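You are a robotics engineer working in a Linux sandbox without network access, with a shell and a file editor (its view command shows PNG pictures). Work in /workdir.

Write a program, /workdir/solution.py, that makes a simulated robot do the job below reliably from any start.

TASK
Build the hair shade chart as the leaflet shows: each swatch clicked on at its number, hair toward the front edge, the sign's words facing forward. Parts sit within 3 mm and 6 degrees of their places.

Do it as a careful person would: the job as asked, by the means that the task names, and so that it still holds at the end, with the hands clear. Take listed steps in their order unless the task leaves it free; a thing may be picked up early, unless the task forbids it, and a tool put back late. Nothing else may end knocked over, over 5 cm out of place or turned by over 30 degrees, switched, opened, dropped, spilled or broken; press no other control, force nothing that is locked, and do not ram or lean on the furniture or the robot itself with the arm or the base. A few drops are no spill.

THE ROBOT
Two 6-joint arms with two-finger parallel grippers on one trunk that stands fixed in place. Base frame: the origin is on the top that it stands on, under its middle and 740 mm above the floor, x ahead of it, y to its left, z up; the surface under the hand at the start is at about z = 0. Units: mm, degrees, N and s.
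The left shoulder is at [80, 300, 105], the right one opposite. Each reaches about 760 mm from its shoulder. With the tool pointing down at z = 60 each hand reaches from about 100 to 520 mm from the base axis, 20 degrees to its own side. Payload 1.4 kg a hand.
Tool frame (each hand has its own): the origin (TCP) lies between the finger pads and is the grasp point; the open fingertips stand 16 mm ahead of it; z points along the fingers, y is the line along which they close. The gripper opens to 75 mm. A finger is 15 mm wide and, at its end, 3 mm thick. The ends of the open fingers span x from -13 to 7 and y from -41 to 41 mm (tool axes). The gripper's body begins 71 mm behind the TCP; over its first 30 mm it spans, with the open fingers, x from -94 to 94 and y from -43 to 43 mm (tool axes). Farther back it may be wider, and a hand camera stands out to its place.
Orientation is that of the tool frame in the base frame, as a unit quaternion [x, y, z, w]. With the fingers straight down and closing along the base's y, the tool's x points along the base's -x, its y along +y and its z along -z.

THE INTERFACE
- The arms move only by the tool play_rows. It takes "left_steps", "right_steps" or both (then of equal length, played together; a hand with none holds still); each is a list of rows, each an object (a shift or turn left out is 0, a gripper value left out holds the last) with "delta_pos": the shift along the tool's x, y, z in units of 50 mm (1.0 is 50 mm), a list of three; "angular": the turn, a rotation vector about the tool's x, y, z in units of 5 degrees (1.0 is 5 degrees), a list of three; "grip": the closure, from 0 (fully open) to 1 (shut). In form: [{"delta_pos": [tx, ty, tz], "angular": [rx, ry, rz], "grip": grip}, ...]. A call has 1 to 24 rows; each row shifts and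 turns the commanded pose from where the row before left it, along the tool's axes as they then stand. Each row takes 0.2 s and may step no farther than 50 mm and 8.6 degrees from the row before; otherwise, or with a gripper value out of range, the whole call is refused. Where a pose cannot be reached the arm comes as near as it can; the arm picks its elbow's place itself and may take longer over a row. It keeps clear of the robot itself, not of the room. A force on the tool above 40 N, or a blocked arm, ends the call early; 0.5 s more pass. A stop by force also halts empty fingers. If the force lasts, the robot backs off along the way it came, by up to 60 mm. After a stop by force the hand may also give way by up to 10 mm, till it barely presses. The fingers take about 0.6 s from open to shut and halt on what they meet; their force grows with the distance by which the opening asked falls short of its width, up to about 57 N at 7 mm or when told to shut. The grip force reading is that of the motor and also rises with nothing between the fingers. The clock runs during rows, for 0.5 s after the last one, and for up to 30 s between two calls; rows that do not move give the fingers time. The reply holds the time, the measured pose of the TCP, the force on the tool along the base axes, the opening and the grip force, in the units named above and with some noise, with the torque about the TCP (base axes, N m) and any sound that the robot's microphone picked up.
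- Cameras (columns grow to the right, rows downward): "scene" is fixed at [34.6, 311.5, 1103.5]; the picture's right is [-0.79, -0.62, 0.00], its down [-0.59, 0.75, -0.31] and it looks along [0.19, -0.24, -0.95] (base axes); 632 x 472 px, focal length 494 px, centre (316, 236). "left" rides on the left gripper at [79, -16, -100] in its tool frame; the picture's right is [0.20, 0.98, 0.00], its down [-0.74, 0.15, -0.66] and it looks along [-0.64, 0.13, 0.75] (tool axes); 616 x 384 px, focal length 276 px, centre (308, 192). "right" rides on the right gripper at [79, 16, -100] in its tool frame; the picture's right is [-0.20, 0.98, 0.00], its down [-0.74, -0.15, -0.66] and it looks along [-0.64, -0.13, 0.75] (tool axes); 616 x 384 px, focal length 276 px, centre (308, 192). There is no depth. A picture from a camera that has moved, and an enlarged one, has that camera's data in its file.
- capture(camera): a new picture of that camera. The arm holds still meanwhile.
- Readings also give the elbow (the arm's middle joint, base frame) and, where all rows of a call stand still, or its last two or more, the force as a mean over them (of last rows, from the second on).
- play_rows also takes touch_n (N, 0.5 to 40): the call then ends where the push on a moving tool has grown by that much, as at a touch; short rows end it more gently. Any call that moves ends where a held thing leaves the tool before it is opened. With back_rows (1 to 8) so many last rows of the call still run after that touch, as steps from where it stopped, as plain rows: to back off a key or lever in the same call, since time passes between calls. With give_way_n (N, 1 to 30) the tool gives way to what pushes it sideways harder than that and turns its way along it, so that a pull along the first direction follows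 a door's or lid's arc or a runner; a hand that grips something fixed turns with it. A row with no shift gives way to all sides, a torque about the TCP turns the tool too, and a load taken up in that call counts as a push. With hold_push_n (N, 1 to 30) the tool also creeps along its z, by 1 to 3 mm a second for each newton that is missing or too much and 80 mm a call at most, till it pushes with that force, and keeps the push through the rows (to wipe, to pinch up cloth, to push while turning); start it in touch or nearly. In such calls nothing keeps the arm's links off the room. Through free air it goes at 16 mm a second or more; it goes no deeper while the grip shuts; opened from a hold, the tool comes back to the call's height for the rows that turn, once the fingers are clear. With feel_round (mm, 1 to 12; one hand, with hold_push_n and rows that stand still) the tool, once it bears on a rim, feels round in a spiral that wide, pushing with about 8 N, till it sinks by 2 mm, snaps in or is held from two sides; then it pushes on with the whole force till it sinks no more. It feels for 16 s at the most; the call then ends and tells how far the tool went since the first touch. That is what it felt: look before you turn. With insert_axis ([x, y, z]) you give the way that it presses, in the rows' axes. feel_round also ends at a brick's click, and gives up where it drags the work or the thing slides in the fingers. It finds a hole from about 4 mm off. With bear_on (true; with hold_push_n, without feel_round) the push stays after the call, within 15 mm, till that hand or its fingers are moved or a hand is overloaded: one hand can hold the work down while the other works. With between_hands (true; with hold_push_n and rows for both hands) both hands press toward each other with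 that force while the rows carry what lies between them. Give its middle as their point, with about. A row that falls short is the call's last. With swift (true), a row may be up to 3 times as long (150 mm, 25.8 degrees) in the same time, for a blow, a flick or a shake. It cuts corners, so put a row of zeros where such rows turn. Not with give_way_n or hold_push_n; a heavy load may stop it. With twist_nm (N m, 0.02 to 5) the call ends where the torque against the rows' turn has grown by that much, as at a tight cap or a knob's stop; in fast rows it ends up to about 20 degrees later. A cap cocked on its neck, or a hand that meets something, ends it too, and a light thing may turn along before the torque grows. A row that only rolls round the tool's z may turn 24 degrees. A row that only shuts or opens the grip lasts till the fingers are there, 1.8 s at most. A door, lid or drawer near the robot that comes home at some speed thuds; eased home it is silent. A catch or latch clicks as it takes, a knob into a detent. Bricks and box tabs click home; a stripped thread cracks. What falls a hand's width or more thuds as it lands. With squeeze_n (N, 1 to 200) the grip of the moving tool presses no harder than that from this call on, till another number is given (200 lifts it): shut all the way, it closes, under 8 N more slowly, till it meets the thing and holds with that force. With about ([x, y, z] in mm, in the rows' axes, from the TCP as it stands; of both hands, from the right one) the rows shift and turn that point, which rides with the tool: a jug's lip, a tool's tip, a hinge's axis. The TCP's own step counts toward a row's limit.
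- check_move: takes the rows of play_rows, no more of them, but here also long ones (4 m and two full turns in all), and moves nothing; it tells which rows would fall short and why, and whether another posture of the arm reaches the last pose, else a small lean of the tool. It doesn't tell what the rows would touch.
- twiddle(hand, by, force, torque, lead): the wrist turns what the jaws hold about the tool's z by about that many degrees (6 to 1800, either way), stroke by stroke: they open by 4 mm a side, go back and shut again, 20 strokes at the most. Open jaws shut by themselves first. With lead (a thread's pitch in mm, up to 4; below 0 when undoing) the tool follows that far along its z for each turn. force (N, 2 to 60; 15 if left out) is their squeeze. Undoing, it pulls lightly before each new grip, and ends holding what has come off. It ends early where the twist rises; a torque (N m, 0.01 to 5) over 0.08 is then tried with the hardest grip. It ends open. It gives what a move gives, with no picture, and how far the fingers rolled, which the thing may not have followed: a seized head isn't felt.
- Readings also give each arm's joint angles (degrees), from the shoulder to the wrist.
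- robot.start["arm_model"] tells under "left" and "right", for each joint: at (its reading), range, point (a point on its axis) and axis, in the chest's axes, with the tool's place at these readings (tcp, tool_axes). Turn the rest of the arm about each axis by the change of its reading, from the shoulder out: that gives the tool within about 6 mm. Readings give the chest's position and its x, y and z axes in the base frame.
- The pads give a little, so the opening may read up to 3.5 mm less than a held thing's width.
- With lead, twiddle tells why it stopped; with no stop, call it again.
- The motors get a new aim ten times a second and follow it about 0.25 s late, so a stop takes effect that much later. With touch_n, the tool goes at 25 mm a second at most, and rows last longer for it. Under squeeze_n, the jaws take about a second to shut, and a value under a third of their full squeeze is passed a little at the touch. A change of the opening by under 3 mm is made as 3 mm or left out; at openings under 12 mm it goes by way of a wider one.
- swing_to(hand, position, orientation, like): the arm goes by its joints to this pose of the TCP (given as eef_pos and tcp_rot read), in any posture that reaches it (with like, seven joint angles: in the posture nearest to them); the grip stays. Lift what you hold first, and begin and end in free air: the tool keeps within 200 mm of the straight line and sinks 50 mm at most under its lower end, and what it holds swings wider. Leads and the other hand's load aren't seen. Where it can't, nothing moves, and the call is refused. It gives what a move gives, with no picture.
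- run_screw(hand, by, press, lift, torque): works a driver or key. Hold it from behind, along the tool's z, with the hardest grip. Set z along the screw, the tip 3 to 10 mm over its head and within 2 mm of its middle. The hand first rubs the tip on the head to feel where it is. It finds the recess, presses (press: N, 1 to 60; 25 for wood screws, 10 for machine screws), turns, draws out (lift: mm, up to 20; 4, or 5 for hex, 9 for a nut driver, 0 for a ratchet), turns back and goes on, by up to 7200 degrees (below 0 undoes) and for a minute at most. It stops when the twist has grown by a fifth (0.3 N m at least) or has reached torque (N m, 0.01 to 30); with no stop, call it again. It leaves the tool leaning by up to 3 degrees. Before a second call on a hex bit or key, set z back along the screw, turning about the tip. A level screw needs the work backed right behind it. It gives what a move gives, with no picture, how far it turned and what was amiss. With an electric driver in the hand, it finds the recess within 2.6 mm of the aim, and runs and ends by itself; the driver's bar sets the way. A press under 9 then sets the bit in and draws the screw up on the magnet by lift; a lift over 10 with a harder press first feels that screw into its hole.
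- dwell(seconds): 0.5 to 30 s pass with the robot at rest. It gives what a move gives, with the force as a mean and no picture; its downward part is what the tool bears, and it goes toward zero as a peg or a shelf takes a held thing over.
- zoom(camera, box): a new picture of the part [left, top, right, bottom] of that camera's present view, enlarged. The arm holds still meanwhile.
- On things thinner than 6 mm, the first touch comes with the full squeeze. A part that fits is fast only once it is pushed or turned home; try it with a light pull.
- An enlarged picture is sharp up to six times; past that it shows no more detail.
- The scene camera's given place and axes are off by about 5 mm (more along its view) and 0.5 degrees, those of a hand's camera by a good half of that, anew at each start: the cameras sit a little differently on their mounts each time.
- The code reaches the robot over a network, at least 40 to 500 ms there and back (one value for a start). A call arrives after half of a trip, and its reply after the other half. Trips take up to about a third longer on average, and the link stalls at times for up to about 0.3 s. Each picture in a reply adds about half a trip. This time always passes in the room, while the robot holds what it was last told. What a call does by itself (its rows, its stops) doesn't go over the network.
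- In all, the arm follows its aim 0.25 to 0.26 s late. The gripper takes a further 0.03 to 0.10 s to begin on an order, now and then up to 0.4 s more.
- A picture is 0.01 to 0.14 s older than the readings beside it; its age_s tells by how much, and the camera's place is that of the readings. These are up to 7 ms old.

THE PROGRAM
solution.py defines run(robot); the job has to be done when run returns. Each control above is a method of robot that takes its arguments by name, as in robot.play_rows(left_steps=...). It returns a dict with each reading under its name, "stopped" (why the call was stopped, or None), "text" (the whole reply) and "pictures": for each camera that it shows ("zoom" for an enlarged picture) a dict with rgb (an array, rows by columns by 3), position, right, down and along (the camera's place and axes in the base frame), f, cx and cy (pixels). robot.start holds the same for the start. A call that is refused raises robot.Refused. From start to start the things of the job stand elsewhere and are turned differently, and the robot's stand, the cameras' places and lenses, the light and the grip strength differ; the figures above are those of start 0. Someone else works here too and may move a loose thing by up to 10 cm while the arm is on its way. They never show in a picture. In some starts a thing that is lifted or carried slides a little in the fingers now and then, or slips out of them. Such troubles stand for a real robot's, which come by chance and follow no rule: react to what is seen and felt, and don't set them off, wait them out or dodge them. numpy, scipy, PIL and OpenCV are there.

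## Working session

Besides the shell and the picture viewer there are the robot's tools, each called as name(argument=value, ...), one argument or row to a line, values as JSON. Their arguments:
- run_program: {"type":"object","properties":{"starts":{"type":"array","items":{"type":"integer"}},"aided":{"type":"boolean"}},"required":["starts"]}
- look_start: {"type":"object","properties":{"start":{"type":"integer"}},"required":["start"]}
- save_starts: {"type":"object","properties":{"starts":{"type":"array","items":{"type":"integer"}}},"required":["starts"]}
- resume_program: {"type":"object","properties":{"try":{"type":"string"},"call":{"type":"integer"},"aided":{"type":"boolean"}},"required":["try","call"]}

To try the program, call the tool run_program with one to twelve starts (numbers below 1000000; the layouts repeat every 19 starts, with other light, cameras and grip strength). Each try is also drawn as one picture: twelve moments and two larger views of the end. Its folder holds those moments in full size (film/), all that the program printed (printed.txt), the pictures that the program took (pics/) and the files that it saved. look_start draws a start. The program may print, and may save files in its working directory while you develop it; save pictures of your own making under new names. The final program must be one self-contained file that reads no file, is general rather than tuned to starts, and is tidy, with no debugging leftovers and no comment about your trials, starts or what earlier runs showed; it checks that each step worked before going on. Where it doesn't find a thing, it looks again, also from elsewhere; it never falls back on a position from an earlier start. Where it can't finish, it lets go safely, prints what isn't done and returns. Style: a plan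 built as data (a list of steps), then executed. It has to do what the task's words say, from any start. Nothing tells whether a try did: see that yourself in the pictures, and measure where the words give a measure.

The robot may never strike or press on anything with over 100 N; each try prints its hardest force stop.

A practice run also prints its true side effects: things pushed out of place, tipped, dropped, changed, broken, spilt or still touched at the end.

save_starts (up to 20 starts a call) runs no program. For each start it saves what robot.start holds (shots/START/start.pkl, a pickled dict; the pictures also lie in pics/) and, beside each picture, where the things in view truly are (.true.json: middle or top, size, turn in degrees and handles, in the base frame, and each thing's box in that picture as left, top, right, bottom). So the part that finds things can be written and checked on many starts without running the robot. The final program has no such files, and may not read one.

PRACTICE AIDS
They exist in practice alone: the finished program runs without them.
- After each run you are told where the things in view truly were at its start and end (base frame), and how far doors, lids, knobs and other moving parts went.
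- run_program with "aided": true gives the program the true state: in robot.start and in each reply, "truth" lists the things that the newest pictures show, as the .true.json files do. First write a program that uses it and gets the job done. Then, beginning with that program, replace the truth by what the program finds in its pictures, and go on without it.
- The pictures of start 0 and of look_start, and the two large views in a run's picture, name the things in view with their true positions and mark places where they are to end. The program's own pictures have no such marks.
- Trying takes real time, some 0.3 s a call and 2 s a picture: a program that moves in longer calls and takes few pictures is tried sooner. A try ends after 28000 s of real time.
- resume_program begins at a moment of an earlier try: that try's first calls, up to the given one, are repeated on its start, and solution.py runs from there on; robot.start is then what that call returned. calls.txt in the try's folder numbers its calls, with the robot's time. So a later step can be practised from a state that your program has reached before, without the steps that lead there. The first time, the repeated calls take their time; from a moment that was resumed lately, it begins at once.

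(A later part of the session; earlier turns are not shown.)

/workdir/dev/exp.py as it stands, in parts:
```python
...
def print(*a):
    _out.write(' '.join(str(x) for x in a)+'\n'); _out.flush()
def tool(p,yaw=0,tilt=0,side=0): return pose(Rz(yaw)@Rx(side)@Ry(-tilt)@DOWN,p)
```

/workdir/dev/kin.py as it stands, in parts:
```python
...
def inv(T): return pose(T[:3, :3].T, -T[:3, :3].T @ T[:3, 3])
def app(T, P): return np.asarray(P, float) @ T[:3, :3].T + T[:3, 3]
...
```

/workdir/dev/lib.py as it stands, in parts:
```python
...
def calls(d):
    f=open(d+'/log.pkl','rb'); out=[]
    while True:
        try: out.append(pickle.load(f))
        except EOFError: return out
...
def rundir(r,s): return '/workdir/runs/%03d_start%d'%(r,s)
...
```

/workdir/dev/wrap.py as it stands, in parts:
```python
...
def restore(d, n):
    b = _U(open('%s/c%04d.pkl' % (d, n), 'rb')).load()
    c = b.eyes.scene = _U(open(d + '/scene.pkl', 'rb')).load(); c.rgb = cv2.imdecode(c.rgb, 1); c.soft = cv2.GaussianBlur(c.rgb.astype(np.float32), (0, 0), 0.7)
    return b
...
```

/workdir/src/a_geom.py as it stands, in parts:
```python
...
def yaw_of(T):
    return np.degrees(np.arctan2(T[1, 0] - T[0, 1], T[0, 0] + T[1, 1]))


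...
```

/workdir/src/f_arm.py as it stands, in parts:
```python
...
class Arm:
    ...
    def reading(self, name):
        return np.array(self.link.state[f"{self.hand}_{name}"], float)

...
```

```bash
cd /workdir/runs/020_start80 && ls s00*.jpg | head; head -90 out.txt | cut -c1-200
```

```text
s0013_survey.jpg
s0018_cal.jpg
s0025_cal.jpg
s0032_cal.jpg
s0041_cal.jpg
s0043_cal.jpg
s0050_cal.jpg
s0067_survey.jpg
s0072_cal.jpg
s0079_cal.jpg
13 14   find base [341.7 79.59 -0. ] -4 0 [0.57 0.57 0. ]
13 14   level [ 0. 0. 0.19 -0.08 0.16 0. ]
13 14   find base [347.23 87.55 -0. ] -4 0 [0.6 0.69 0. ]
13 14   find left tray [251.4 390.91 -0. ] 0 0 [0.24 0.62 0. ]
13 14   find right tray [ 335.91 -238.57 -0. ] 0 0 [0.3 0.6 0. ]
13 14   find leaflet [542.03 56.46 1.5 ] 0 60 [0.37 0.53 0. ]
13 14   hunt left post [ 331.05 -357.98 5.9 ] -135 0 [0.92 0.81 0.3 0.38]
13 14   hunt fashion strip [337.41 382.38 5.9 ] 0 0 [0.66 0.81 0. 0.37]
13 14   hunt warm strip [453.66 401.76 -0. ] 0 0 [0.69 0.75 0. 0.34]
13 14   hunt sign [359.26 358.32 8. ] 0 90 [0.47 0.72 0. 0.09]
13 14   hunt swatch 5.6 [ 406. -130.48 6.15] -1 3 [ 0.54 0.84 0.16 -0.14]
13 14   hunt swatch 9.5 [ 319.21 -236.71 6. ] 0 0 [ 0.58 0.78 -0.03 -0.15]
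13 14   hunt swatch V2 [ 233.18 -236.27 6. ] 1 0 [ 0.62 0.77 -0.09 -0.16]
13 14   hunt swatch 1.0 [ 319.07 -289.4 5.9 ] 2 0 [ 0.58 0.8 -0.1 -0.16]
13 14   hunt right post [ 510.4 -106.8 14.9] -123 90 [ 0.9 0.43 0. -0.17]
13 14   hunt swatch 6.4 [ 233.33 -289.48 6.28] 0 2 [ 0.57 0.84 -0.01 -0.19]
13 14   hunt swatch 7.0 [ 233.79 -183.1 6.15] 0 2 [ 0.58 0.83 -0. -0.19]
13 14   hunt natural strip [453.59 401.66 -0. ] 0 0 [ 0.15 0.75 0. -0.2 ]
13 14   hunt swatch 8.3 [ 233.79 -183.09 6.14] 0 2 [ 0.51 0.83 0.02 -0.25]
13 14   hunt swatch 4.0 [ 233.8 -183.07 6.13] 0 2 [ 0.48 0.83 -0.02 -0.3 ]
13 14   hunt swatch B1 [ 319.26 -289.48 5.9 ] -179 0 [ 0.45 0.63 0.14 -0.35]
13 14   hunt swatch 10.0 [ 233.45 -183.35 6. ] -180 0 [ 0.54 0.53 0.13 -0.37]
13 14   hunt swatch T3 [ 405.39 -183.74 6. ] 180 0 [ 0.42 0.59 0.2 -0.39]
13 14   hunt swatch S1 [ 405.37 -183.73 6. ] -180 0 [ 0.49 0.59 -0.07 -0.45]
18 55   rough [-4.07 7.84 -2.48 2.11 -1.22 1.18]
18 55   look right False [-4.08 6.39 1.19 1.2 0.48 0.52] sigma [3. 3. 3. 0.8 0.8 0.8] 0.6 1095
23 55   hunt swatch B1 [ 404.87 -289.93 5.9 ] -1 0 [0.79 0.8 0.53 0.35]
23 55   hunt swatch 9.5 [ 319.54 -236.66 6.01] -1 2 [0.63 0.96 0.51 0.24]
23 55   hunt swatch 4.0 [ 405.65 -236.79 6.16] 0 3 [0.75 0.82 0.52 0.23]
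23 55   hunt swatch 1.0 [ 318.67 -289.58 6. ] 0 0 [0.62 0.8 0.56 0.2 ]
23 55   hunt swatch S1 [ 405.23 -183.81 6. ] -1 0 [0.75 0.71 0.48 0.2 ]
23 55   hunt swatch 5.6 [ 405.51 -130.77 6. ] 1 0 [0.74 0.72 0.24 0.08]
23 55   hunt right post [ 439.97 -221.81 5.9 ] 13 0 [ 0.66 0.75 0.17 -0.01]
23 55   hunt swatch 10.0 [ 493.35 -291.13 5.9 ] 85 0 [ 0.65 0.49 -0.21 -0.46]
23 55   hunt swatch 7.0 [ 499.03 -313.46 2.71] -7 12 [ 0.54 0.46 -0.18 -0.59]
23 55   hunt natural strip [545.1 -68.31 2.95] -16 4 [ 0.31 0.19 0. -0.6 ]
23 55   hunt swatch V2 [ 518.66 -303.21 16.9 ] -2 90 [ 0.54 0.34 0. -0.62]
23 55   hunt swatch T3 [ 538.63 -267.74 12.04] -41 90 [ 0.51 0.33 0.06 -0.64]
23 55   hunt swatch 8.3 [ 539.15 -215.11 11.91] 20 90 [ 0.45 0.41 0. -0.65]
23 55   hunt swatch 6.4 [ 532.24 -301.71 12.19] -57 90 [ 0.46 0.4 -0. -0.65]
25 88   look right False [-0.78 -1.3 -0.63 -0.38 -0.05 0.23] sigma [5.25 4.84 2.83 0.66 0.67 0.58] 0.63 2507
30 88   hunt swatch 10.0 [ 319.46 -130.18 6. ] 0 0 [0.7 0.79 0.48 0.24]
30 88   hunt swatch 7.0 [ 233.27 -182.83 7.32] -1 2 [0.54 0.88 0.53 0.09]
30 88   hunt swatch T3 [ 233.59 -129.83 7.14] 0 2 [0.58 0.87 0.61 0.15]
30 88   hunt swatch 8.3 [ 284.15 -196.46 6. ] -173 0 [0.73 0.76 0.16 0.08]
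30 88   hunt right post [ 440.15 -221.93 5.73] -168 1 [ 0.7 0.72 0.35 -0. ]
30 88   hunt swatch V2 [ 529.96 -261.34 11.92] -21 90 [ 0.2 0.88 0. -0.42]
30 88   hunt swatch 6.4 [ 451.06 -119.72 17.56] 2 97 [ 0.24 0.93 0. -0.43]
30 88   hunt natural strip [466.03 179.67 28.5 ] -122 7 [ 0.32 0.43 0. -0.45]
32 123   look right False [ 1.87 -1.77 -2.08 -0.43 -0. -0.56] sigma [3.65 3.68 2.86 0.74 0.72 0.61] 0.52 2396
37 123   hunt swatch 6.4 [489.74 308.72 17. ] -117 180 [ 0.4 0.62 0.08 -0.44]
37 123   hunt swatch V2 [369.47 300.11 23. ] 180 180 [ 0.29 0.71 -0.07 -0.53]
37 123   hunt right post [489.71 242.12 9. ] 179 90 [ 0.36 0.51 0.21 -0.53]
37 123   hunt natural strip [478.72 186.51 27.9 ] -128 0 [ 0.34 0.23 0. -0.53]
41 140   rough [ 0.48 22.57 -0.35 0.65 -4.29 2.23]
41 140   look left False [ 1.79 -3.96 0.63 -0.49 -0.48 -0.35] sigma [3. 3. 3. 0.8 0.8 0.8] 0.43 2240
41 140   look left False [ 1.91 -4.1 0.71 -0.52 -0.52 -0.36] sigma [7.5 7.5 7.5 2. 2. 2. ] 0.43 2240
43 143   rough [-1.53 -8.9 -0.37 -1.09 -3.13 -0.04]
43 143   look left False [-1.76 -4.03 3.24 -1.71 -0.4 -1.59] sigma [3. 3. 3. 0.8 0.8 0.8] 0.62 2577
48 143   hunt right post [ 440.91 -222.36 75.57] -11 179 [0.75 0.68 0.5 0.08]
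48 143   hunt natural strip [555.32 -93.71 6. ] -90 0 [ 0.33 0.19 0. -0.58]
48 143   hunt swatch V2 [525.1 -12.03 17. ] 90 180 [ 0.33 0.59 0. -0.58]
48 143   hunt swatch 6.4 [519.97 -20.18 11. ] 165 90 [ 0.28 0.55 0. -0.67]
50 160   look left False [-0.93 -1.46 -4.87 -0.86 0.9 -0.36] sigma [3.97 3.86 3.35 0.84 0.82 0.66] 0.64 1858
55 160   hunt swatch 6.4 [ 512.91 -258.88 9.5 ] 179 90 [ 0.32 0.86 -0.11 -0.38]
55 160   hunt natural strip [ 577.88 -369.12 -0. ] -37 0 [ 0.32 0.38 0. -0.4 ]
55 160   hunt swatch V2 [ 496.18 -253.73 22.9 ] 0 180 [ 0.32 0.73 0. -0.45]
55 160 == CHECKPOINT natural strip real 632 cpu 238 rss 340
55 160 SETBACK no hand can take it
55 160 == CHECKPOINT natural strip real 632 cpu 238 rss 340
67 183   chart [ 0. -0.06 -0. -0. 0. -0. ] 0.69 635
67 183   confirm left tray [-0.31 -0.01 -0. -0. 0. 0.15] [0.24 0.57 0. ]
67 183   confirm right tray [ 0. -0.03 -0. 0. 0. 0. ] [0.3 0.67 0. ]
67 183   confirm leaflet [-0. -0. -0. 0. 0. -0.] [0.37 0.54 0. ]
67 183   confirm natural strip [0. 0. 0. 0. 0. 0.] [0.15 0. 0. ]
67 183   confirm warm strip [0. 0. 0. 0. 0. 0.] [0.69 0. 0. ]
67 183   confirm fashion strip [ 0.04 0.28 0. 0. 0. -0. ] [0.66 0.7 0. ]
67 183   confirm swatch 1.0 [ 0.35 -0.12 0. 0. -0. 1.12] [ 0.58 0.81 -0.12]
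67 183   confirm swatch 4.0 [ 0.02 0.09 0. 0. 0. -0.49] [0.41 0.89 0.02]
67 183   confirm swatch 7.0 [-0.6 -3.56 -0. 0. -0. -0.39] [0.59 0.76 0.04]
67 183   confirm swatch 10.0 [-0.03 -0.54 -0. 0. -0. 0.25] [0.44 0.74 0.09]
67 183   confirm swatch 5.6 [-0.15 -0.06 0. 0. -0. 0.06] [0.54 0.75 0.06]
67 183   confirm swatch 6.4 [-0. -0.01 0. -0. -0. 0.03] [ 0.57 0.84 -0.01]
67 183   confirm swatch 8.3 [ 0.02 0.16 -0. 0. 0. 0.24] [0.18 0.73 0.2 ]
67 183   confirm swatch 9.5 [ 0.08 -0.27 -0. 0. -0. -0.24] [ 0.59 0.79 -0.03]
67 183   confirm swatch V2 [-0. -0.06 0. 0. -0. -0.17] [ 0.62 0.78 -0.11]
67 183   confirm swatch B1 [ 0.23 -0.01 0. -0. -0. 0.88] [ 0.12 0.78 -0.1 ]
67 183   confirm swatch T3 [-0.4 -2.67 -0. 0. 0. -0.47] [0.22 0.81 0.1 ]
67 183   confirm swatch S1 [ 0.07 0.09 -0. 0. -0. 1.07] [0.56 0.77 0.17]
67 183   confirm left post [-0. 0. -0. 0. 0. -0.01] [0.92 0.81 0.31]
```

```bash
cd /workdir/runs/020_start80 && cp $(ls s*_survey.jpg | head -1) /workdir/v/a.jpg; python -c "
import cv2; print(cv2.imread('/workdir/v/a.jpg').shape)"; ls film.png
```

```text
(836, 1542, 3)
film.png
```

View /workdir/v/a.jpg

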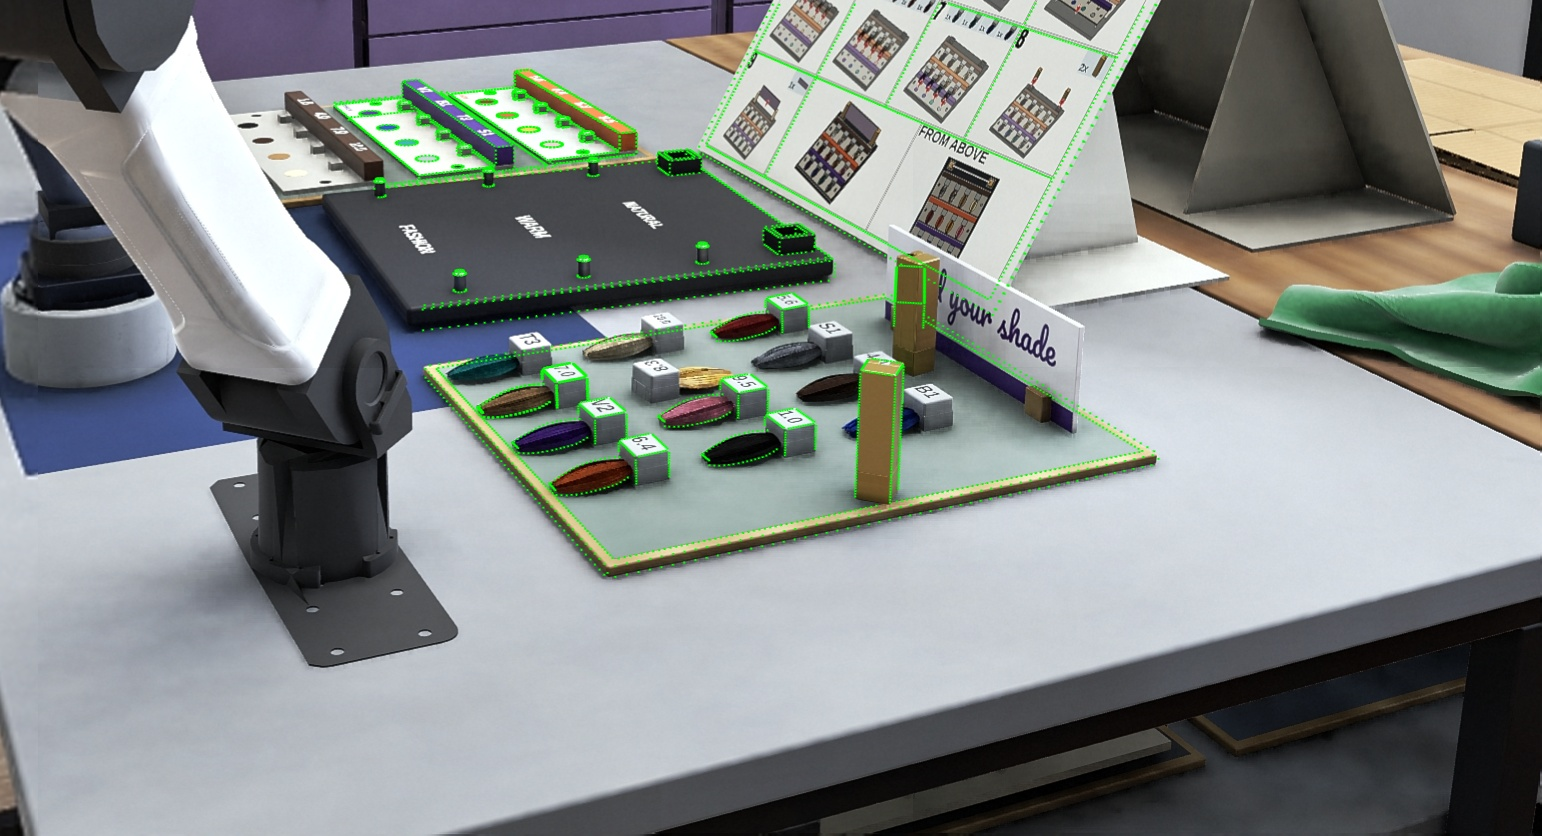

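```bash
cd /workdir/runs/020_start80 && cat > /tmp/m.py <<'EOF'
import sys,cv2,numpy as np
fs=sys.argv[2:]; cols=int(sys.argv[1])
ims=[cv2.imread(f) for f in fs]
for f,i in zip(fs,ims): cv2.putText(i,f.split('/')[-1][:-4],(3,14),0,.5,(0,0,255),1)
h=max(i.shape[0] for i in ims); w=max(i.shape[1] for i in ims)
M=np.zeros((h*((len(ims)+cols-1)//cols),w*cols,3),np.uint8)
for k,i in enumerate(ims): M[k//cols*h:k//cols*h+i.shape[0],k%cols*w:k%cols*w+i.shape[1]]=i
cv2.imwrite('/workdir/v/a.jpg',M,[1,92])
EOF
cp /tmp/m.py /workdir/dev/m.py; python /tmp/m.py 3 $(ls s00*_cal.jpg | head -6)
```

```text
(no output)
```

View /workdir/v/a.jpg

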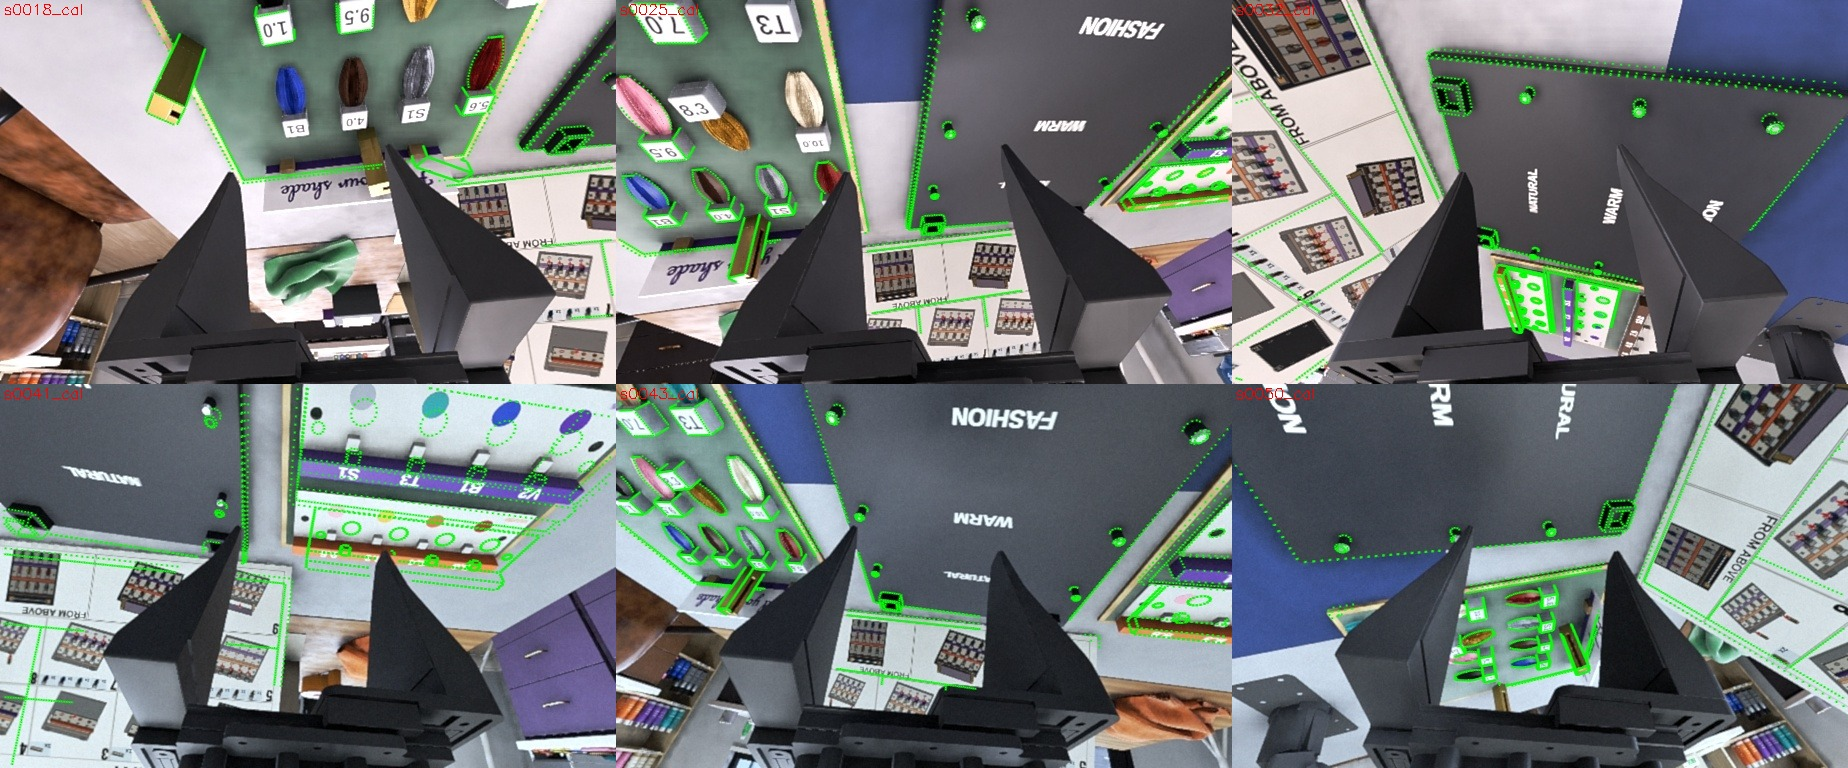

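```bash
cd /workdir/runs && awk '$1>=236 && $1<=250' 020_start84/out.txt | grep -v confirm | cut -c1-220; echo; awk '$1>=238 && $1<=300' 020_start86/out.txt | grep -v confirm | cut -c1-220; python - <<'EOF'
import pickle,glob,numpy as np
for s in (76,80,81,84,86,87):
    pass
EOF
ls ../shots | wc -l
```

```text
236 465    settle [ 1.09 -1.23 1.47 0.35 0.13 -0.06] [ 0.03 -0.13 -0.12 -0.15 -0.04 -0.1 ] [-0.04 0.07 -0.26 0.05 0.02 0. ]
236 465   aim [0. 0.] [[-0.32 -1.33 -1.84]]
237 468    settle [-0.05 0.73 1.09 -0.2 0.03 0.09] [ 0.07 -0.01 -0.2 0.43 0.14 0.06] [-0.03 0.03 -0.3 -0. 0. -0.03]
238 472   DOWN [[0.26 0.54 1.42]] [-1.1 -1.2 0.3]
241 475   look right True [ 0.17 0.53 -0.22 -0.14 0.16 0.06] sigma [1.12 1.13 1.12 0.3 0.3 0.29] 0.7 913
241 475   lying swatch 5.6 [-0.1 0.09 1.56 0. -1.48 -0.04] [0.63 0.84 0.46]
241 475   RESULT swatch 5.6 [ 0.11 0.1 1.56 0.09 -1.48 -0.04]
242 479    settle [-0.65 0.43 -2.08 0.03 0.01 -0.17] [-0.08 -0.31 1.05 -0.82 -0.03 0.06] [-0. 0.02 -0.37 0.23 0.05 -0.01]
243 483    !! {'heard': 'snap'}
243 483   pressed 24 True
243 483 == CHECKPOINT swatch 6.4 real 1726 cpu 41 rss 533
243 483  move right 1.26 False [ 227.92 -327.82 6. ] -100 0 grip [ 0. 0. -1.] [-1. 0. 9.5]
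245 488   look right False [ 1.07 -0.36 -0.22 -0.26 0.34 0.18] sigma [1.48 1.43 1.41 0.38 0.38 0.37] 0.75 969
245 488   lying swatch 6.4 [ 0.21 0.03 0.12 -0.22 -0.68 -0.52] [0.8 0.87 0.59]
246 493    settle [-0.37 0.44 0.49 -0.1 0.01 -0.01] [-0.04 -0.15 0. 0.14 0.1 -0.03] [-0.03 -0.11 0.36 -0.32 0.04 0.01]
247 494   width 0.0
247 494 SETBACK the fingers missed it
250 499 == CHECKPOINT swatch 6.4 real 1770 cpu 43 rss 533

238 401   DOWN [[-0.5 1.3 1.19]] [1.1 1.4 1.7]
241 404   look right True [ 1.13 0.53 0.49 0.13 0.18 -0.06] sigma [1.06 1.07 1.06 0.28 0.29 0.28] 0.7 937
241 404   lying swatch 5.6 [-0.11 0.34 1.68 -0.42 -1.55 -0.95] [0.62 0.89 0.44]
241 404   RESULT swatch 5.6 [ 0.11 0.28 1.68 -0.41 -1.55 -0.95]
242 407    settle [-0.84 0.2 -2.63 -0.24 -0.33 0.13] [-0.09 0.58 -0.5 0.3 -0.17 -0.09] [ 0.06 -0.33 0.27 -0.16 0.07 0.05]
243 411    !! {'heard': 'snap'}
243 411   pressed 24 True
243 411 == CHECKPOINT swatch 6.4 real 1526 cpu 42 rss 462
243 411  move right 3.22 False [ 227.92 -327.82 6. ] -100 0 grip [-0.13 0. -0.99] [-4. 0. 9.5]
245 416   look right False [ 1.25 -0.83 -0.83 -0.08 0.21 0.23] sigma [1.74 1.7 1.52 0.41 0.41 0.4 ] 0.73 838
245 416   lying swatch 6.4 [ 0.07 0.19 0.15 -0.34 -0.57 -0.23] [0.8 0.88 0.6 ]
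246 420    settle [ -5.2 -3.13 -14.19 1.5 -2.32 -0.06] [-0.34 2.09 2.08 -1.93 -1.59 -0.26] [ 0.03 0.02 -0.02 -0.03 0.01 0.02]
246 420 SETBACK the hand is held up
250 425 == CHECKPOINT swatch 6.4 real 1579 cpu 44 rss 462
263 436   chart [ 0.31 0.01 0. -0. -0. -0.04] 0.62 2389
265 448  move right 3.8 False [ 227.92 -327.82 6. ] -100 0 grip [-0.13 0. -0.99] [-1. 0. 9.5]
268 453   look right False [ 0.08 0.36 -0.24 0.05 0.08 -0.2 ] sigma [1.19 1.2 1.19 0.33 0.33 0.31] 0.75 858
268 453   lying swatch 6.4 [ 0.01 0.03 0.21 -0.11 -0.56 -0.05] [0.82 0.88 0.6 ]
269 457    settle [ -2.28 -2.68 -13.36 1.31 -1.53 0.26] [-0.27 1.93 1.88 -2.37 -1.38 -0.51] [0. 0. 0. 0. 0. 0.]
269 457 SETBACK the hand is held up
273 461 == CHECKPOINT swatch 6.4 real 1702 cpu 49 rss 462
286 472   chart [ 0. -0. 0. -0. -0. -0.] 0.62 2389
288 484  move right 4.47 False [ 227.92 -327.82 6. ] -100 0 grip [-0.13 0. -0.99] [-1. 0. 9.5]
291 489   look right False [ 0.06 -0.03 0.02 -0.04 0.07 -0.14] sigma [1.1 1.1 1.11 0.3 0.31 0.29] 0.73 868
291 489   lying swatch 6.4 [ 0.05 -0.01 0. -0.23 -0.2 0.11] [0.82 0.91 0.6 ]
292 493    settle [-3.67 0.39 -5.13 0.25 -1.12 -0.24] [-0.34 0.67 0.88 -0.43 -0.28 -0.08] [0. 0. 0. 0. 0. 0.]
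293 496    settle [-3.07 0.32 -4.38 0.13 -1.02 -0.25] [-0.23 0.65 0.69 -0.33 -0.17 0.02] [0. 0. 0. 0. 0. 0.]
294 497   width 18.5
300 506   look right False [-1.04 0.27 1.34 0.66 0.06 0.37] sigma [2.95 2.98 2.14 0.62 0.65 0.57] 0.82 357
300 506   in hand swatch 6.4 [ 0.05 0.39 1.22 -0.01 -0.3 -0.11] [0.56 0.79 0.09]
98
```

```bash
cd /workdir/runs && awk '$1>=455 && $1<=640' 020_start87/out.txt | grep -v -e confirm -e settle -e aim | cut -c1-200
```

```text
456 884   look right True [-0.06 0.01 0.42 -0.08 -0. -0.11] sigma [1.06 1.06 1.03 0.27 0.27 0.27] 0.72 1249
456 884   in hand swatch S1 [ 0.93 -0.21 0.06 0.02 -0.75 -0.09] [0.16 0.79 0.2 ]
459 889   look right True [-0.62 -0.05 0.49 0. 0.01 0.11] sigma [1.02 1.03 1.01 0.26 0.27 0.26] 0.69 1158
459 889   in hand swatch S1 [ 1.04 -0.22 -0.02 0.05 -0.74 -0.07] [0.16 0.78 0.18]
462 896   DOWN [[-1.23 -0.37 4.31]] [0.1 1. 6. ]
464 899   look right True [-0.39 0.09 0.36 -0.12 0.02 -0.07] sigma [1. 1. 0.99 0.26 0.26 0.26] 0.69 1148
464 899   in hand swatch S1 [ 1.06 -0.18 -0.12 0.03 -0.81 -0.07] [0.16 0.81 0.2 ]
467 906   DOWN [[-1.06 -0.11 3.94]] [-0.4 -0.7 7.6]
469 910   look right True [-0.92 -0.17 0.47 -0. 0.01 0.02] sigma [0.98 0.98 0.97 0.25 0.25 0.25] 0.69 1145
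469 910   in hand swatch S1 [ 1.06 -0.22 0.04 0.03 -0.62 -0.06] [0.16 0.82 0.16]
471 914   DOWN [[-0.73 0.78 4.45]] [-1.2 -1.1 6.3]
473 918   look right True [-0.13 0.28 0.19 -0.03 -0. -0.07] sigma [0.96 0.97 0.96 0.25 0.25 0.25] 0.7 1144
473 918   in hand swatch S1 [ 1.03 -0.19 -0.1 0.03 -0.8 -0.08] [0.16 0.79 0.2 ]
476 925   DOWN [[-1.2 -0.23 3.76]] [-0.2 -0.9 4.9]
478 929   look right True [-0.09 0.32 0.13 -0.04 0.04 -0.11] sigma [0.95 0.95 0.95 0.25 0.25 0.24] 0.69 1142
478 929   in hand swatch S1 [ 1.05 -0.19 -0.09 0.02 -0.76 -0.08] [0.16 0.81 0.2 ]
481 936   DOWN [[-0.72 0.37 4.52]] [-0.7 -0.5 5.9]
483 939   look right True [-0.29 -0.06 -0.12 -0.05 -0.09 -0.02] sigma [0.94 0.95 0.94 0.25 0.25 0.24] 0.69 1139
483 939   in hand swatch S1 [ 1.07 -0.18 -0.16 0.03 -0.85 -0.08] [0.16 0.79 0.21]
485 944   DOWN [[-1. -0.38 3.73]] [-0.7 -0.7 5.7]
487 947   look right True [-0.45 -0.13 0.06 -0.07 -0.12 -0.04] sigma [0.94 0.94 0.94 0.25 0.24 0.24] 0.7 1121
487 947   in hand swatch S1 [ 1.06 -0.22 0.14 0.05 -0.41 -0.08] [0.16 0.79 0.14]
493 962   DOWN [[ 1.41 -0.13 5.5 ]] [-2.3 -0.1 9. ]
495 966   look right True [-0.44 -0.32 -0.2 -0.05 0.06 -0.02] sigma [0.93 0.93 0.93 0.24 0.24 0.24] 0.71 1150
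495 966   in hand swatch S1 [ 1.06 -0.25 0.2 0.03 -0.27 -0.08] [0.16 0.83 0.13]
501 981   DOWN [[-1.48 0.86 2.6 ]] [-0.6 -0.4 5.7]
501 981 SETBACK it does not go in
508 994 == CHECKPOINT swatch S1 real 3449 cpu 68 rss 444
521 1007   chart [ 0.13 -0.01 0. 0. 0. 0. ] 0.73 2905
521 1007   hunt left post [327.02 -68.5 38.98] 150 20 [ 0.55 0.62 0.15 -0.25]
523 1024  move right 1.28 True [228.74 -40.85 20.2 ] 2 0 grip [ 0. 0. -1.] [-4. 0. 9.5]
526 1028   look right False [-0.29 0.79 -0.18 0.11 -0.06 -0.34] sigma [1.04 1.04 1.02 0.27 0.29 0.27] 0.65 660
526 1028   lying swatch S1 [ 0.03 -0.08 0.19 -0.29 -0.43 -1.24] [0.69 0.88 0.61]
528 1033   width 18.5
533 1039   look right True [ 0.05 0.25 0.44 0.01 -0.06 -0.26] sigma [1.02 1.02 1. 0.26 0.26 0.26] 0.72 1215
533 1039   in hand swatch S1 [-2.41 -0.09 -0.73 0. -0.09 -0.01] [0.16 0.82 0.27]
536 1043   look right True [-0.58 0.03 0.29 -0.13 0.01 0.04] sigma [0.98 0.98 0.97 0.25 0.25 0.25] 0.7 1045
536 1043   in hand swatch S1 [-2.36 -0.15 -0.58 0.03 0.17 -0.06] [0.15 0.79 0.21]
538 1048   DOWN [[-1.27 0.5 0.85]] [-1.3 -0.1 6.5]
541 1051   look right True [ 0.37 -0.74 -0.13 -0.03 0.07 -0.03] sigma [1. 1. 0.99 0.26 0.26 0.26] 0.7 1493
541 1051   lying swatch S1 [-0.28 -0.1 1.29 -0.03 -3.9 0.52] [0.67 0.85 0.61]
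541 1051   RESULT swatch S1 [ 0.29 -0.11 1.31 -0.15 -3.9 0.52]
543 1059    !! {'heard': 'snap'}
543 1059   pressed 24 True
557 1074   chart [-0. -0.02 0. 0. 0. 0.01] 0.73 2975
557 1074   hunt left post [ 400.89 -446.34 3.08] 159 20 [ 0.66 0.56 0. -0.27]
559 1091 == CHECKPOINT left post real 3752 cpu 80 rss 445
559 1091  move left 0.23 True [442.04 143.68 16. ] 2 0 grip [ 0. -0.26 -0.97] [ 0. 0. 54.]
562 1097   look left False [ 0.28 -0.21 1.52 0.12 0.03 -0.07] sigma [3.32 3.08 2.81 0.64 0.63 0.64] 0.6 1683
562 1097   lying left post [ 0. -0. 0. 0. 0. 0.] [0. 0. 0.]
562 1097   lying left post [13.37 3.01 3.03 -1.42 1.88 2.96] [0. 0.07 0. ]
562 1097   hunt left post [ 196.58 -136.33 4.42] 88 3 [ 0.22 0.6 0. -0.78]
562 1097 SETBACK it is not where it seemed to be
563 1101 == CHECKPOINT left post real 3782 cpu 83 rss 445
577 1117   chart [-0. 0. 0. 0. 0. 0.] 0.73 2975
577 1117   hunt left post [ 405.26 -436.76 3.08] -175 20 [ 0.55 0.73 0. -0.22]
582 1138   look right False [-0.07 0.87 -0.08 0.11 -0.09 -0.02] sigma [1.2 1.19 1.15 0.31 0.31 0.3 ] 0.52 973
587 1138   hunt left post [ 399.18 -464.1 9. ] 89 90 [0.89 0.77 0. 0.16]
587 1138  move right 2.66 False [ 218. -148. 6.] 80 0 grip [ 0. -0.87 -0.5 ] [ 0. 0. 54.]
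589 1150   look right False [-0.46 0.1 3.2 0.88 -0.01 0.38] sigma [2.32 2.25 2.2 0.52 0.54 0.52] 0.76 375
589 1150   lying left post [ 0.23 -0.31 -0.82 -0.13 -0.31 -0.15] [0.97 0.93 0. ]
592 1158   width 17.5
598 1168   look right False [-1.25 -0.01 1.11 -0.17 0.13 0.53] sigma [2.3 2.36 1.91 0.54 0.56 0.58] 0.44 1742
598 1168   in hand left post [ 1.84 -0.6 -0.05 0.5 0.03 -0.18] [0.65 0.83 0. ]
602 1174 == CHECKPOINT left post real 4004 cpu 95 rss 445
602 1174  move left 0.43 True [442.04 143.69 16. ] 2 0 grip [ 0. -0.5 -0.87] [ 0. 0. 54.]
606 1183   look left False [-0.3 1.66 1. 0.06 0.06 -0.06] sigma [1.68 1.72 1.49 0.38 0.4 0.38] 0.66 2561
606 1183   lying left post [-1.55 0.49 0.47 0.15 0.99 1.42] [0.58 0.91 0.35]
606 1183 == CHECKPOINT left post real 4026 cpu 96 rss 445
606 1183  move left 0.76 True [442.04 143.69 16. ] 2 0 grip [ 0. 0.26 -0.97] [ 0. 0. 40.]
608 1188   look left False [ 0.68 2.11 0.39 0.4 -0.26 -0.08] sigma [2.44 2.58 2.13 0.53 0.54 0.51] 0.72 786
608 1188   lying left post [ 0.39 0.09 -0.08 -0.35 -1.27 1.01] [0.95 0.84 0.7 ]
611 1197   width 17.5
617 1209   look left True [ 0.12 -0.42 1.71 -0.24 -0.34 -0.04] sigma [2.48 2.47 2.05 0.56 0.56 0.53] 0.78 639
617 1209   in hand left post [-0.19 -0.13 -0.23 0.21 -0.28 -0.05] [0.46 0.74 0.2 ]
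620 1213   look left True [ 0.95 0.33 -0.4 -0.08 -0.08 0.15] sigma [1.29 1.25 1.36 0.39 0.41 0.35] 0.8 581
620 1213   in hand left post [-0.24 -0.21 -0.15 0.2 -0.58 -0.01] [0.45 0.79 0.2 ]
623 1222   DOWN [[-0.96 0.22 -0.91]] [-1.2 0.3 0.7]
626 1226   look left True [-0.29 -0.06 1.92 -0.35 0.01 0.1 ] sigma [1.75 1.76 1.58 0.42 0.43 0.4 ] 0.8 634
626 1226   lying left post [-0.46 2.38 -1.2 1.84 0.52 -1.83] [0.69 0.85 0.7 ]
626 1226   RESULT left post [-0.65 3.53 -1.18 1.85 0.47 -1.83]
626 1226 == CHECKPOINT right post real 4156 cpu 97 rss 445
626 1226  move right 0.47 True [448.13 -56.22 16. ] -178 0 grip [ 0. -0.13 -0.99] [ 0. 0. 40.]
629 1232   look right False [-1.3 -1.05 1.8 0.58 0.45 0.35] sigma [1.92 1.89 1.65 0.45 0.47 0.44] 0.79 279
629 1232   lying right post [-0.01 -0.07 0.01 -0.1 -0.08 -2.63] [0.88 0.84 0.35]
631 1238   width 17.5
637 1249   look right True [ 0.67 -0.69 0.83 -0.33 -0.23 -0.07] sigma [1.7 1.69 1.59 0.4 0.4 0.41] 0.67 1424
637 1249   in hand right post [ 1.1 -0.23 -0.59 -0.06 0.12 -0.04] [0.48 0.8 0.35]
640 1254   look right True [ 0.28 -0.01 0.14 0.03 -0.08 0. ] sigma [1.21 1.2 1.27 0.33 0.33 0.31] 0.67 1370
640 1254   in hand right post [ 1.14 -0.24 -0.67 -0.09 0.04 -0.04] [0.48 0.76 0.35]
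```

```bash
cd /workdir/runs && awk '$1>=250 && $1<=275' 020_start84/out.txt | grep -e hunt -e move -e "confirm swatch 6.4" | cut -c1-220; ls 020_start86/s02[4-9]*; cd 020_start86; python ../../dev/m.py 3 s0245_lying.jpg s0268_lying.jpg s0291_lying.jpg
```

```text
264 512   confirm swatch 6.4 [-1.21 -0.14 -0. -0. 0. 0.08] [ 0.02 0.08 -0.04]
264 512   hunt swatch 6.4 [ 255.19 -351.89 6. ] -8 0 [0.79 0.89 0.66 0.52]
266 529  move right 0.56 True [336.93 75.45 20.2 ] -3 0 grip [ 0.26 0. -0.97] [-1. 0. 9.5]
020_start86/s0241_lying.jpg
020_start86/s0245_lying.jpg
020_start86/s0263_survey.jpg
020_start86/s0268_lying.jpg
020_start86/s0286_survey.jpg
020_start86/s0291_lying.jpg
```

View /workdir/v/a.jpg

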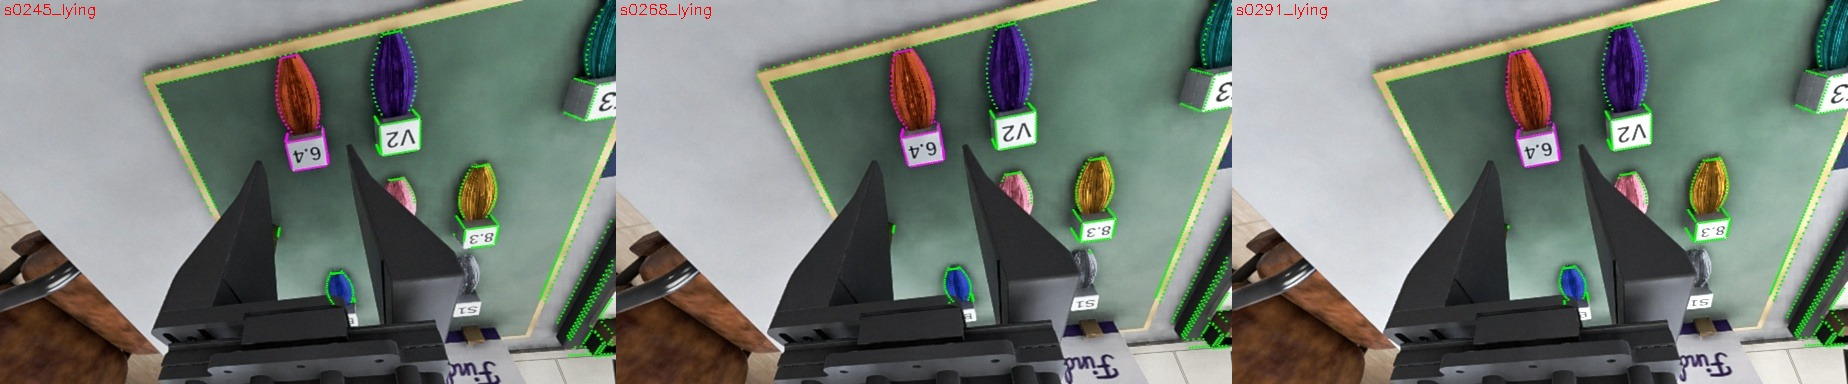

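```bash
cd /workdir/dev && cat > /tmp/q.py <<'EOF'
exec(open('/workdir/dev/lib.py').read())
d=rundir(20,86); C={n:(name,kw,e) for n,name,kw,e in calls(d)}
print(sorted(glob.glob(d+'/c0[23]*')))
for c,n in ((250,246),(273,269),(273,292),(273,293),(273,294)):
    b=restore(d,c); arm=b.arms[1]; b.link.state=C[n][2]
    for p in b.world.parts:
        if isinstance(p,Post) and p.T[0,3]<400:
            P=app(p.T,p.shape.corners); P=P[P[:,2]>40]
            print(n,'width',arm.width,'tool',arm.tool[:3,3],'post',p.T[:3,3],yaw_of(p.T),'force',arm.reading('wrist_force'));print(app(inv(arm.tool),P))
for f in sorted(glob.glob(d+'/c0*')):
    b=restore(d,int(f[-8:-4])); print(f[-8:-4],[ (p.T[:3,3],round(yaw_of(p.T))) for p in b.world.parts if isinstance(p,Post) and p.T[0,3]<400])
EOF
python /tmp/q.py 2>&1 | head -70
```

```text
['/workdir/runs/020_start86/c0216.pkl', '/workdir/runs/020_start86/c0243.pkl', '/workdir/runs/020_start86/c0250.pkl', '/workdir/runs/020_start86/c0273.pkl', '/workdir/runs/020_start86/c0304.pkl', '/workdir/runs/020_start86/c0323.pkl', '/workdir/runs/020_start86/c0341.pkl', '/workdir/runs/020_start86/c0377.pkl', '/workdir/runs/020_start86/c0391.pkl']
246 width 34.6 tool [ 228.67 -298.31   40.13] post [ 290.03 -343.36    6.  ] -44.687775375300845 force [-1.4  1.8 10. ]
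[[-45.77 -46.17 -38.22]
 [-58.34 -33.36 -39.64]
 [-58.57 -58.81 -38.85]
 [-71.14 -46.   -40.27]]
269 width 34.3 tool [ 228.44 -297.79   39.93] post [ 290.99 -345.25    6.  ] -44.032210201901464 force [-2.1  1.4 10.1]
[[-47.11 -48.36 -38.69]
 [-59.44 -35.33 -40.14]
 [-60.14 -60.76 -39.41]
 [-72.47 -47.73 -40.86]]
292 width 35.4 tool [ 228.89 -294.96   31.43] post [ 290.99 -345.25    6.  ] -44.032210201901464 force [-0.2  0.9  4.2]
[[-45.27 -51.2  -48.01]
 [-57.73 -38.27 -49.31]
 [-58.17 -63.72 -48.97]
 [-70.63 -50.79 -50.27]]
293 width 35.4 tool [ 228.21 -295.03   30.74] post [ 290.99 -345.25    6.  ] -44.032210201901464 force [-1.1  0.4  3.4]
[[-45.79 -51.03 -48.95]
 [-58.24 -38.1  -50.24]
 [-58.69 -63.55 -49.96]
 [-71.14 -50.62 -51.25]]
294 width 18.5 tool [ 227.68 -294.82   30.22] post [ 290.99 -345.25    6.  ] -44.032210201901464 force [-0.2  0.7  4.7]
[[-45.99 -51.04 -49.99]
 [-58.41 -38.08 -51.35]
 [-58.9  -63.53 -51.13]
 [-71.32 -50.57 -52.49]]
0032 [(array([ 290.03, -343.36,    6.  ]), -45)]
0050 [(array([ 290.03, -343.36,    6.  ]), -45)]
0068 [(array([ 290.03, -343.36,    6.  ]), -45)]
0102 [(array([ 290.03, -343.36,    6.  ]), -45)]
0116 [(array([ 290.03, -343.36,    6.  ]), -45)]
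0138 [(array([ 290.03, -343.36,    6.  ]), -45)]
0161 [(array([ 290.03, -343.36,    6.  ]), -45)]
0181 [(array([ 290.03, -343.36,    6.  ]), -45)]
0216 [(array([ 290.03, -343.36,    6.  ]), -45)]
0243 [(array([ 290.03, -343.36,    6.  ]), -45)]
0250 [(array([ 290.03, -343.36,    6.  ]), -45)]
0273 [(array([ 290.99, -345.25,    6.  ]), -44)]
0304 [(array([ 292.36, -346.65,    6.  ]), -42)]
0323 [(array([ 292.36, -346.65,    6.  ]), -42)]
0341 [(array([ 292.36, -346.65,    6.  ]), -42)]
0377 [(array([ 292.36, -346.65,    6.  ]), -42)]
0391 [(array([ 292.36, -346.65,    6.  ]), -42)]
0410 [(array([ 292.36, -346.65,    6.  ]), -42)]
0429 [(array([ 292.36, -346.65,    6.  ]), -42)]
0450 [(array([ 292.36, -346.65,    6.  ]), -42)]
0486 [(array([ 292.36, -346.65,    6.  ]), -42)]
0500 [(array([ 318.01, -138.3 ,   14.9 ]), -80), (array([ 292.36, -346.65,    6.  ]), -42)]
0515 [(array([ 230.21, -135.49,    5.9 ]), 80), (array([ 292.36, -346.65,    6.  ]), -42)]
0535 [(array([ 292.36, -346.65,    6.  ]), -42)]
0571 []
0622 []
```

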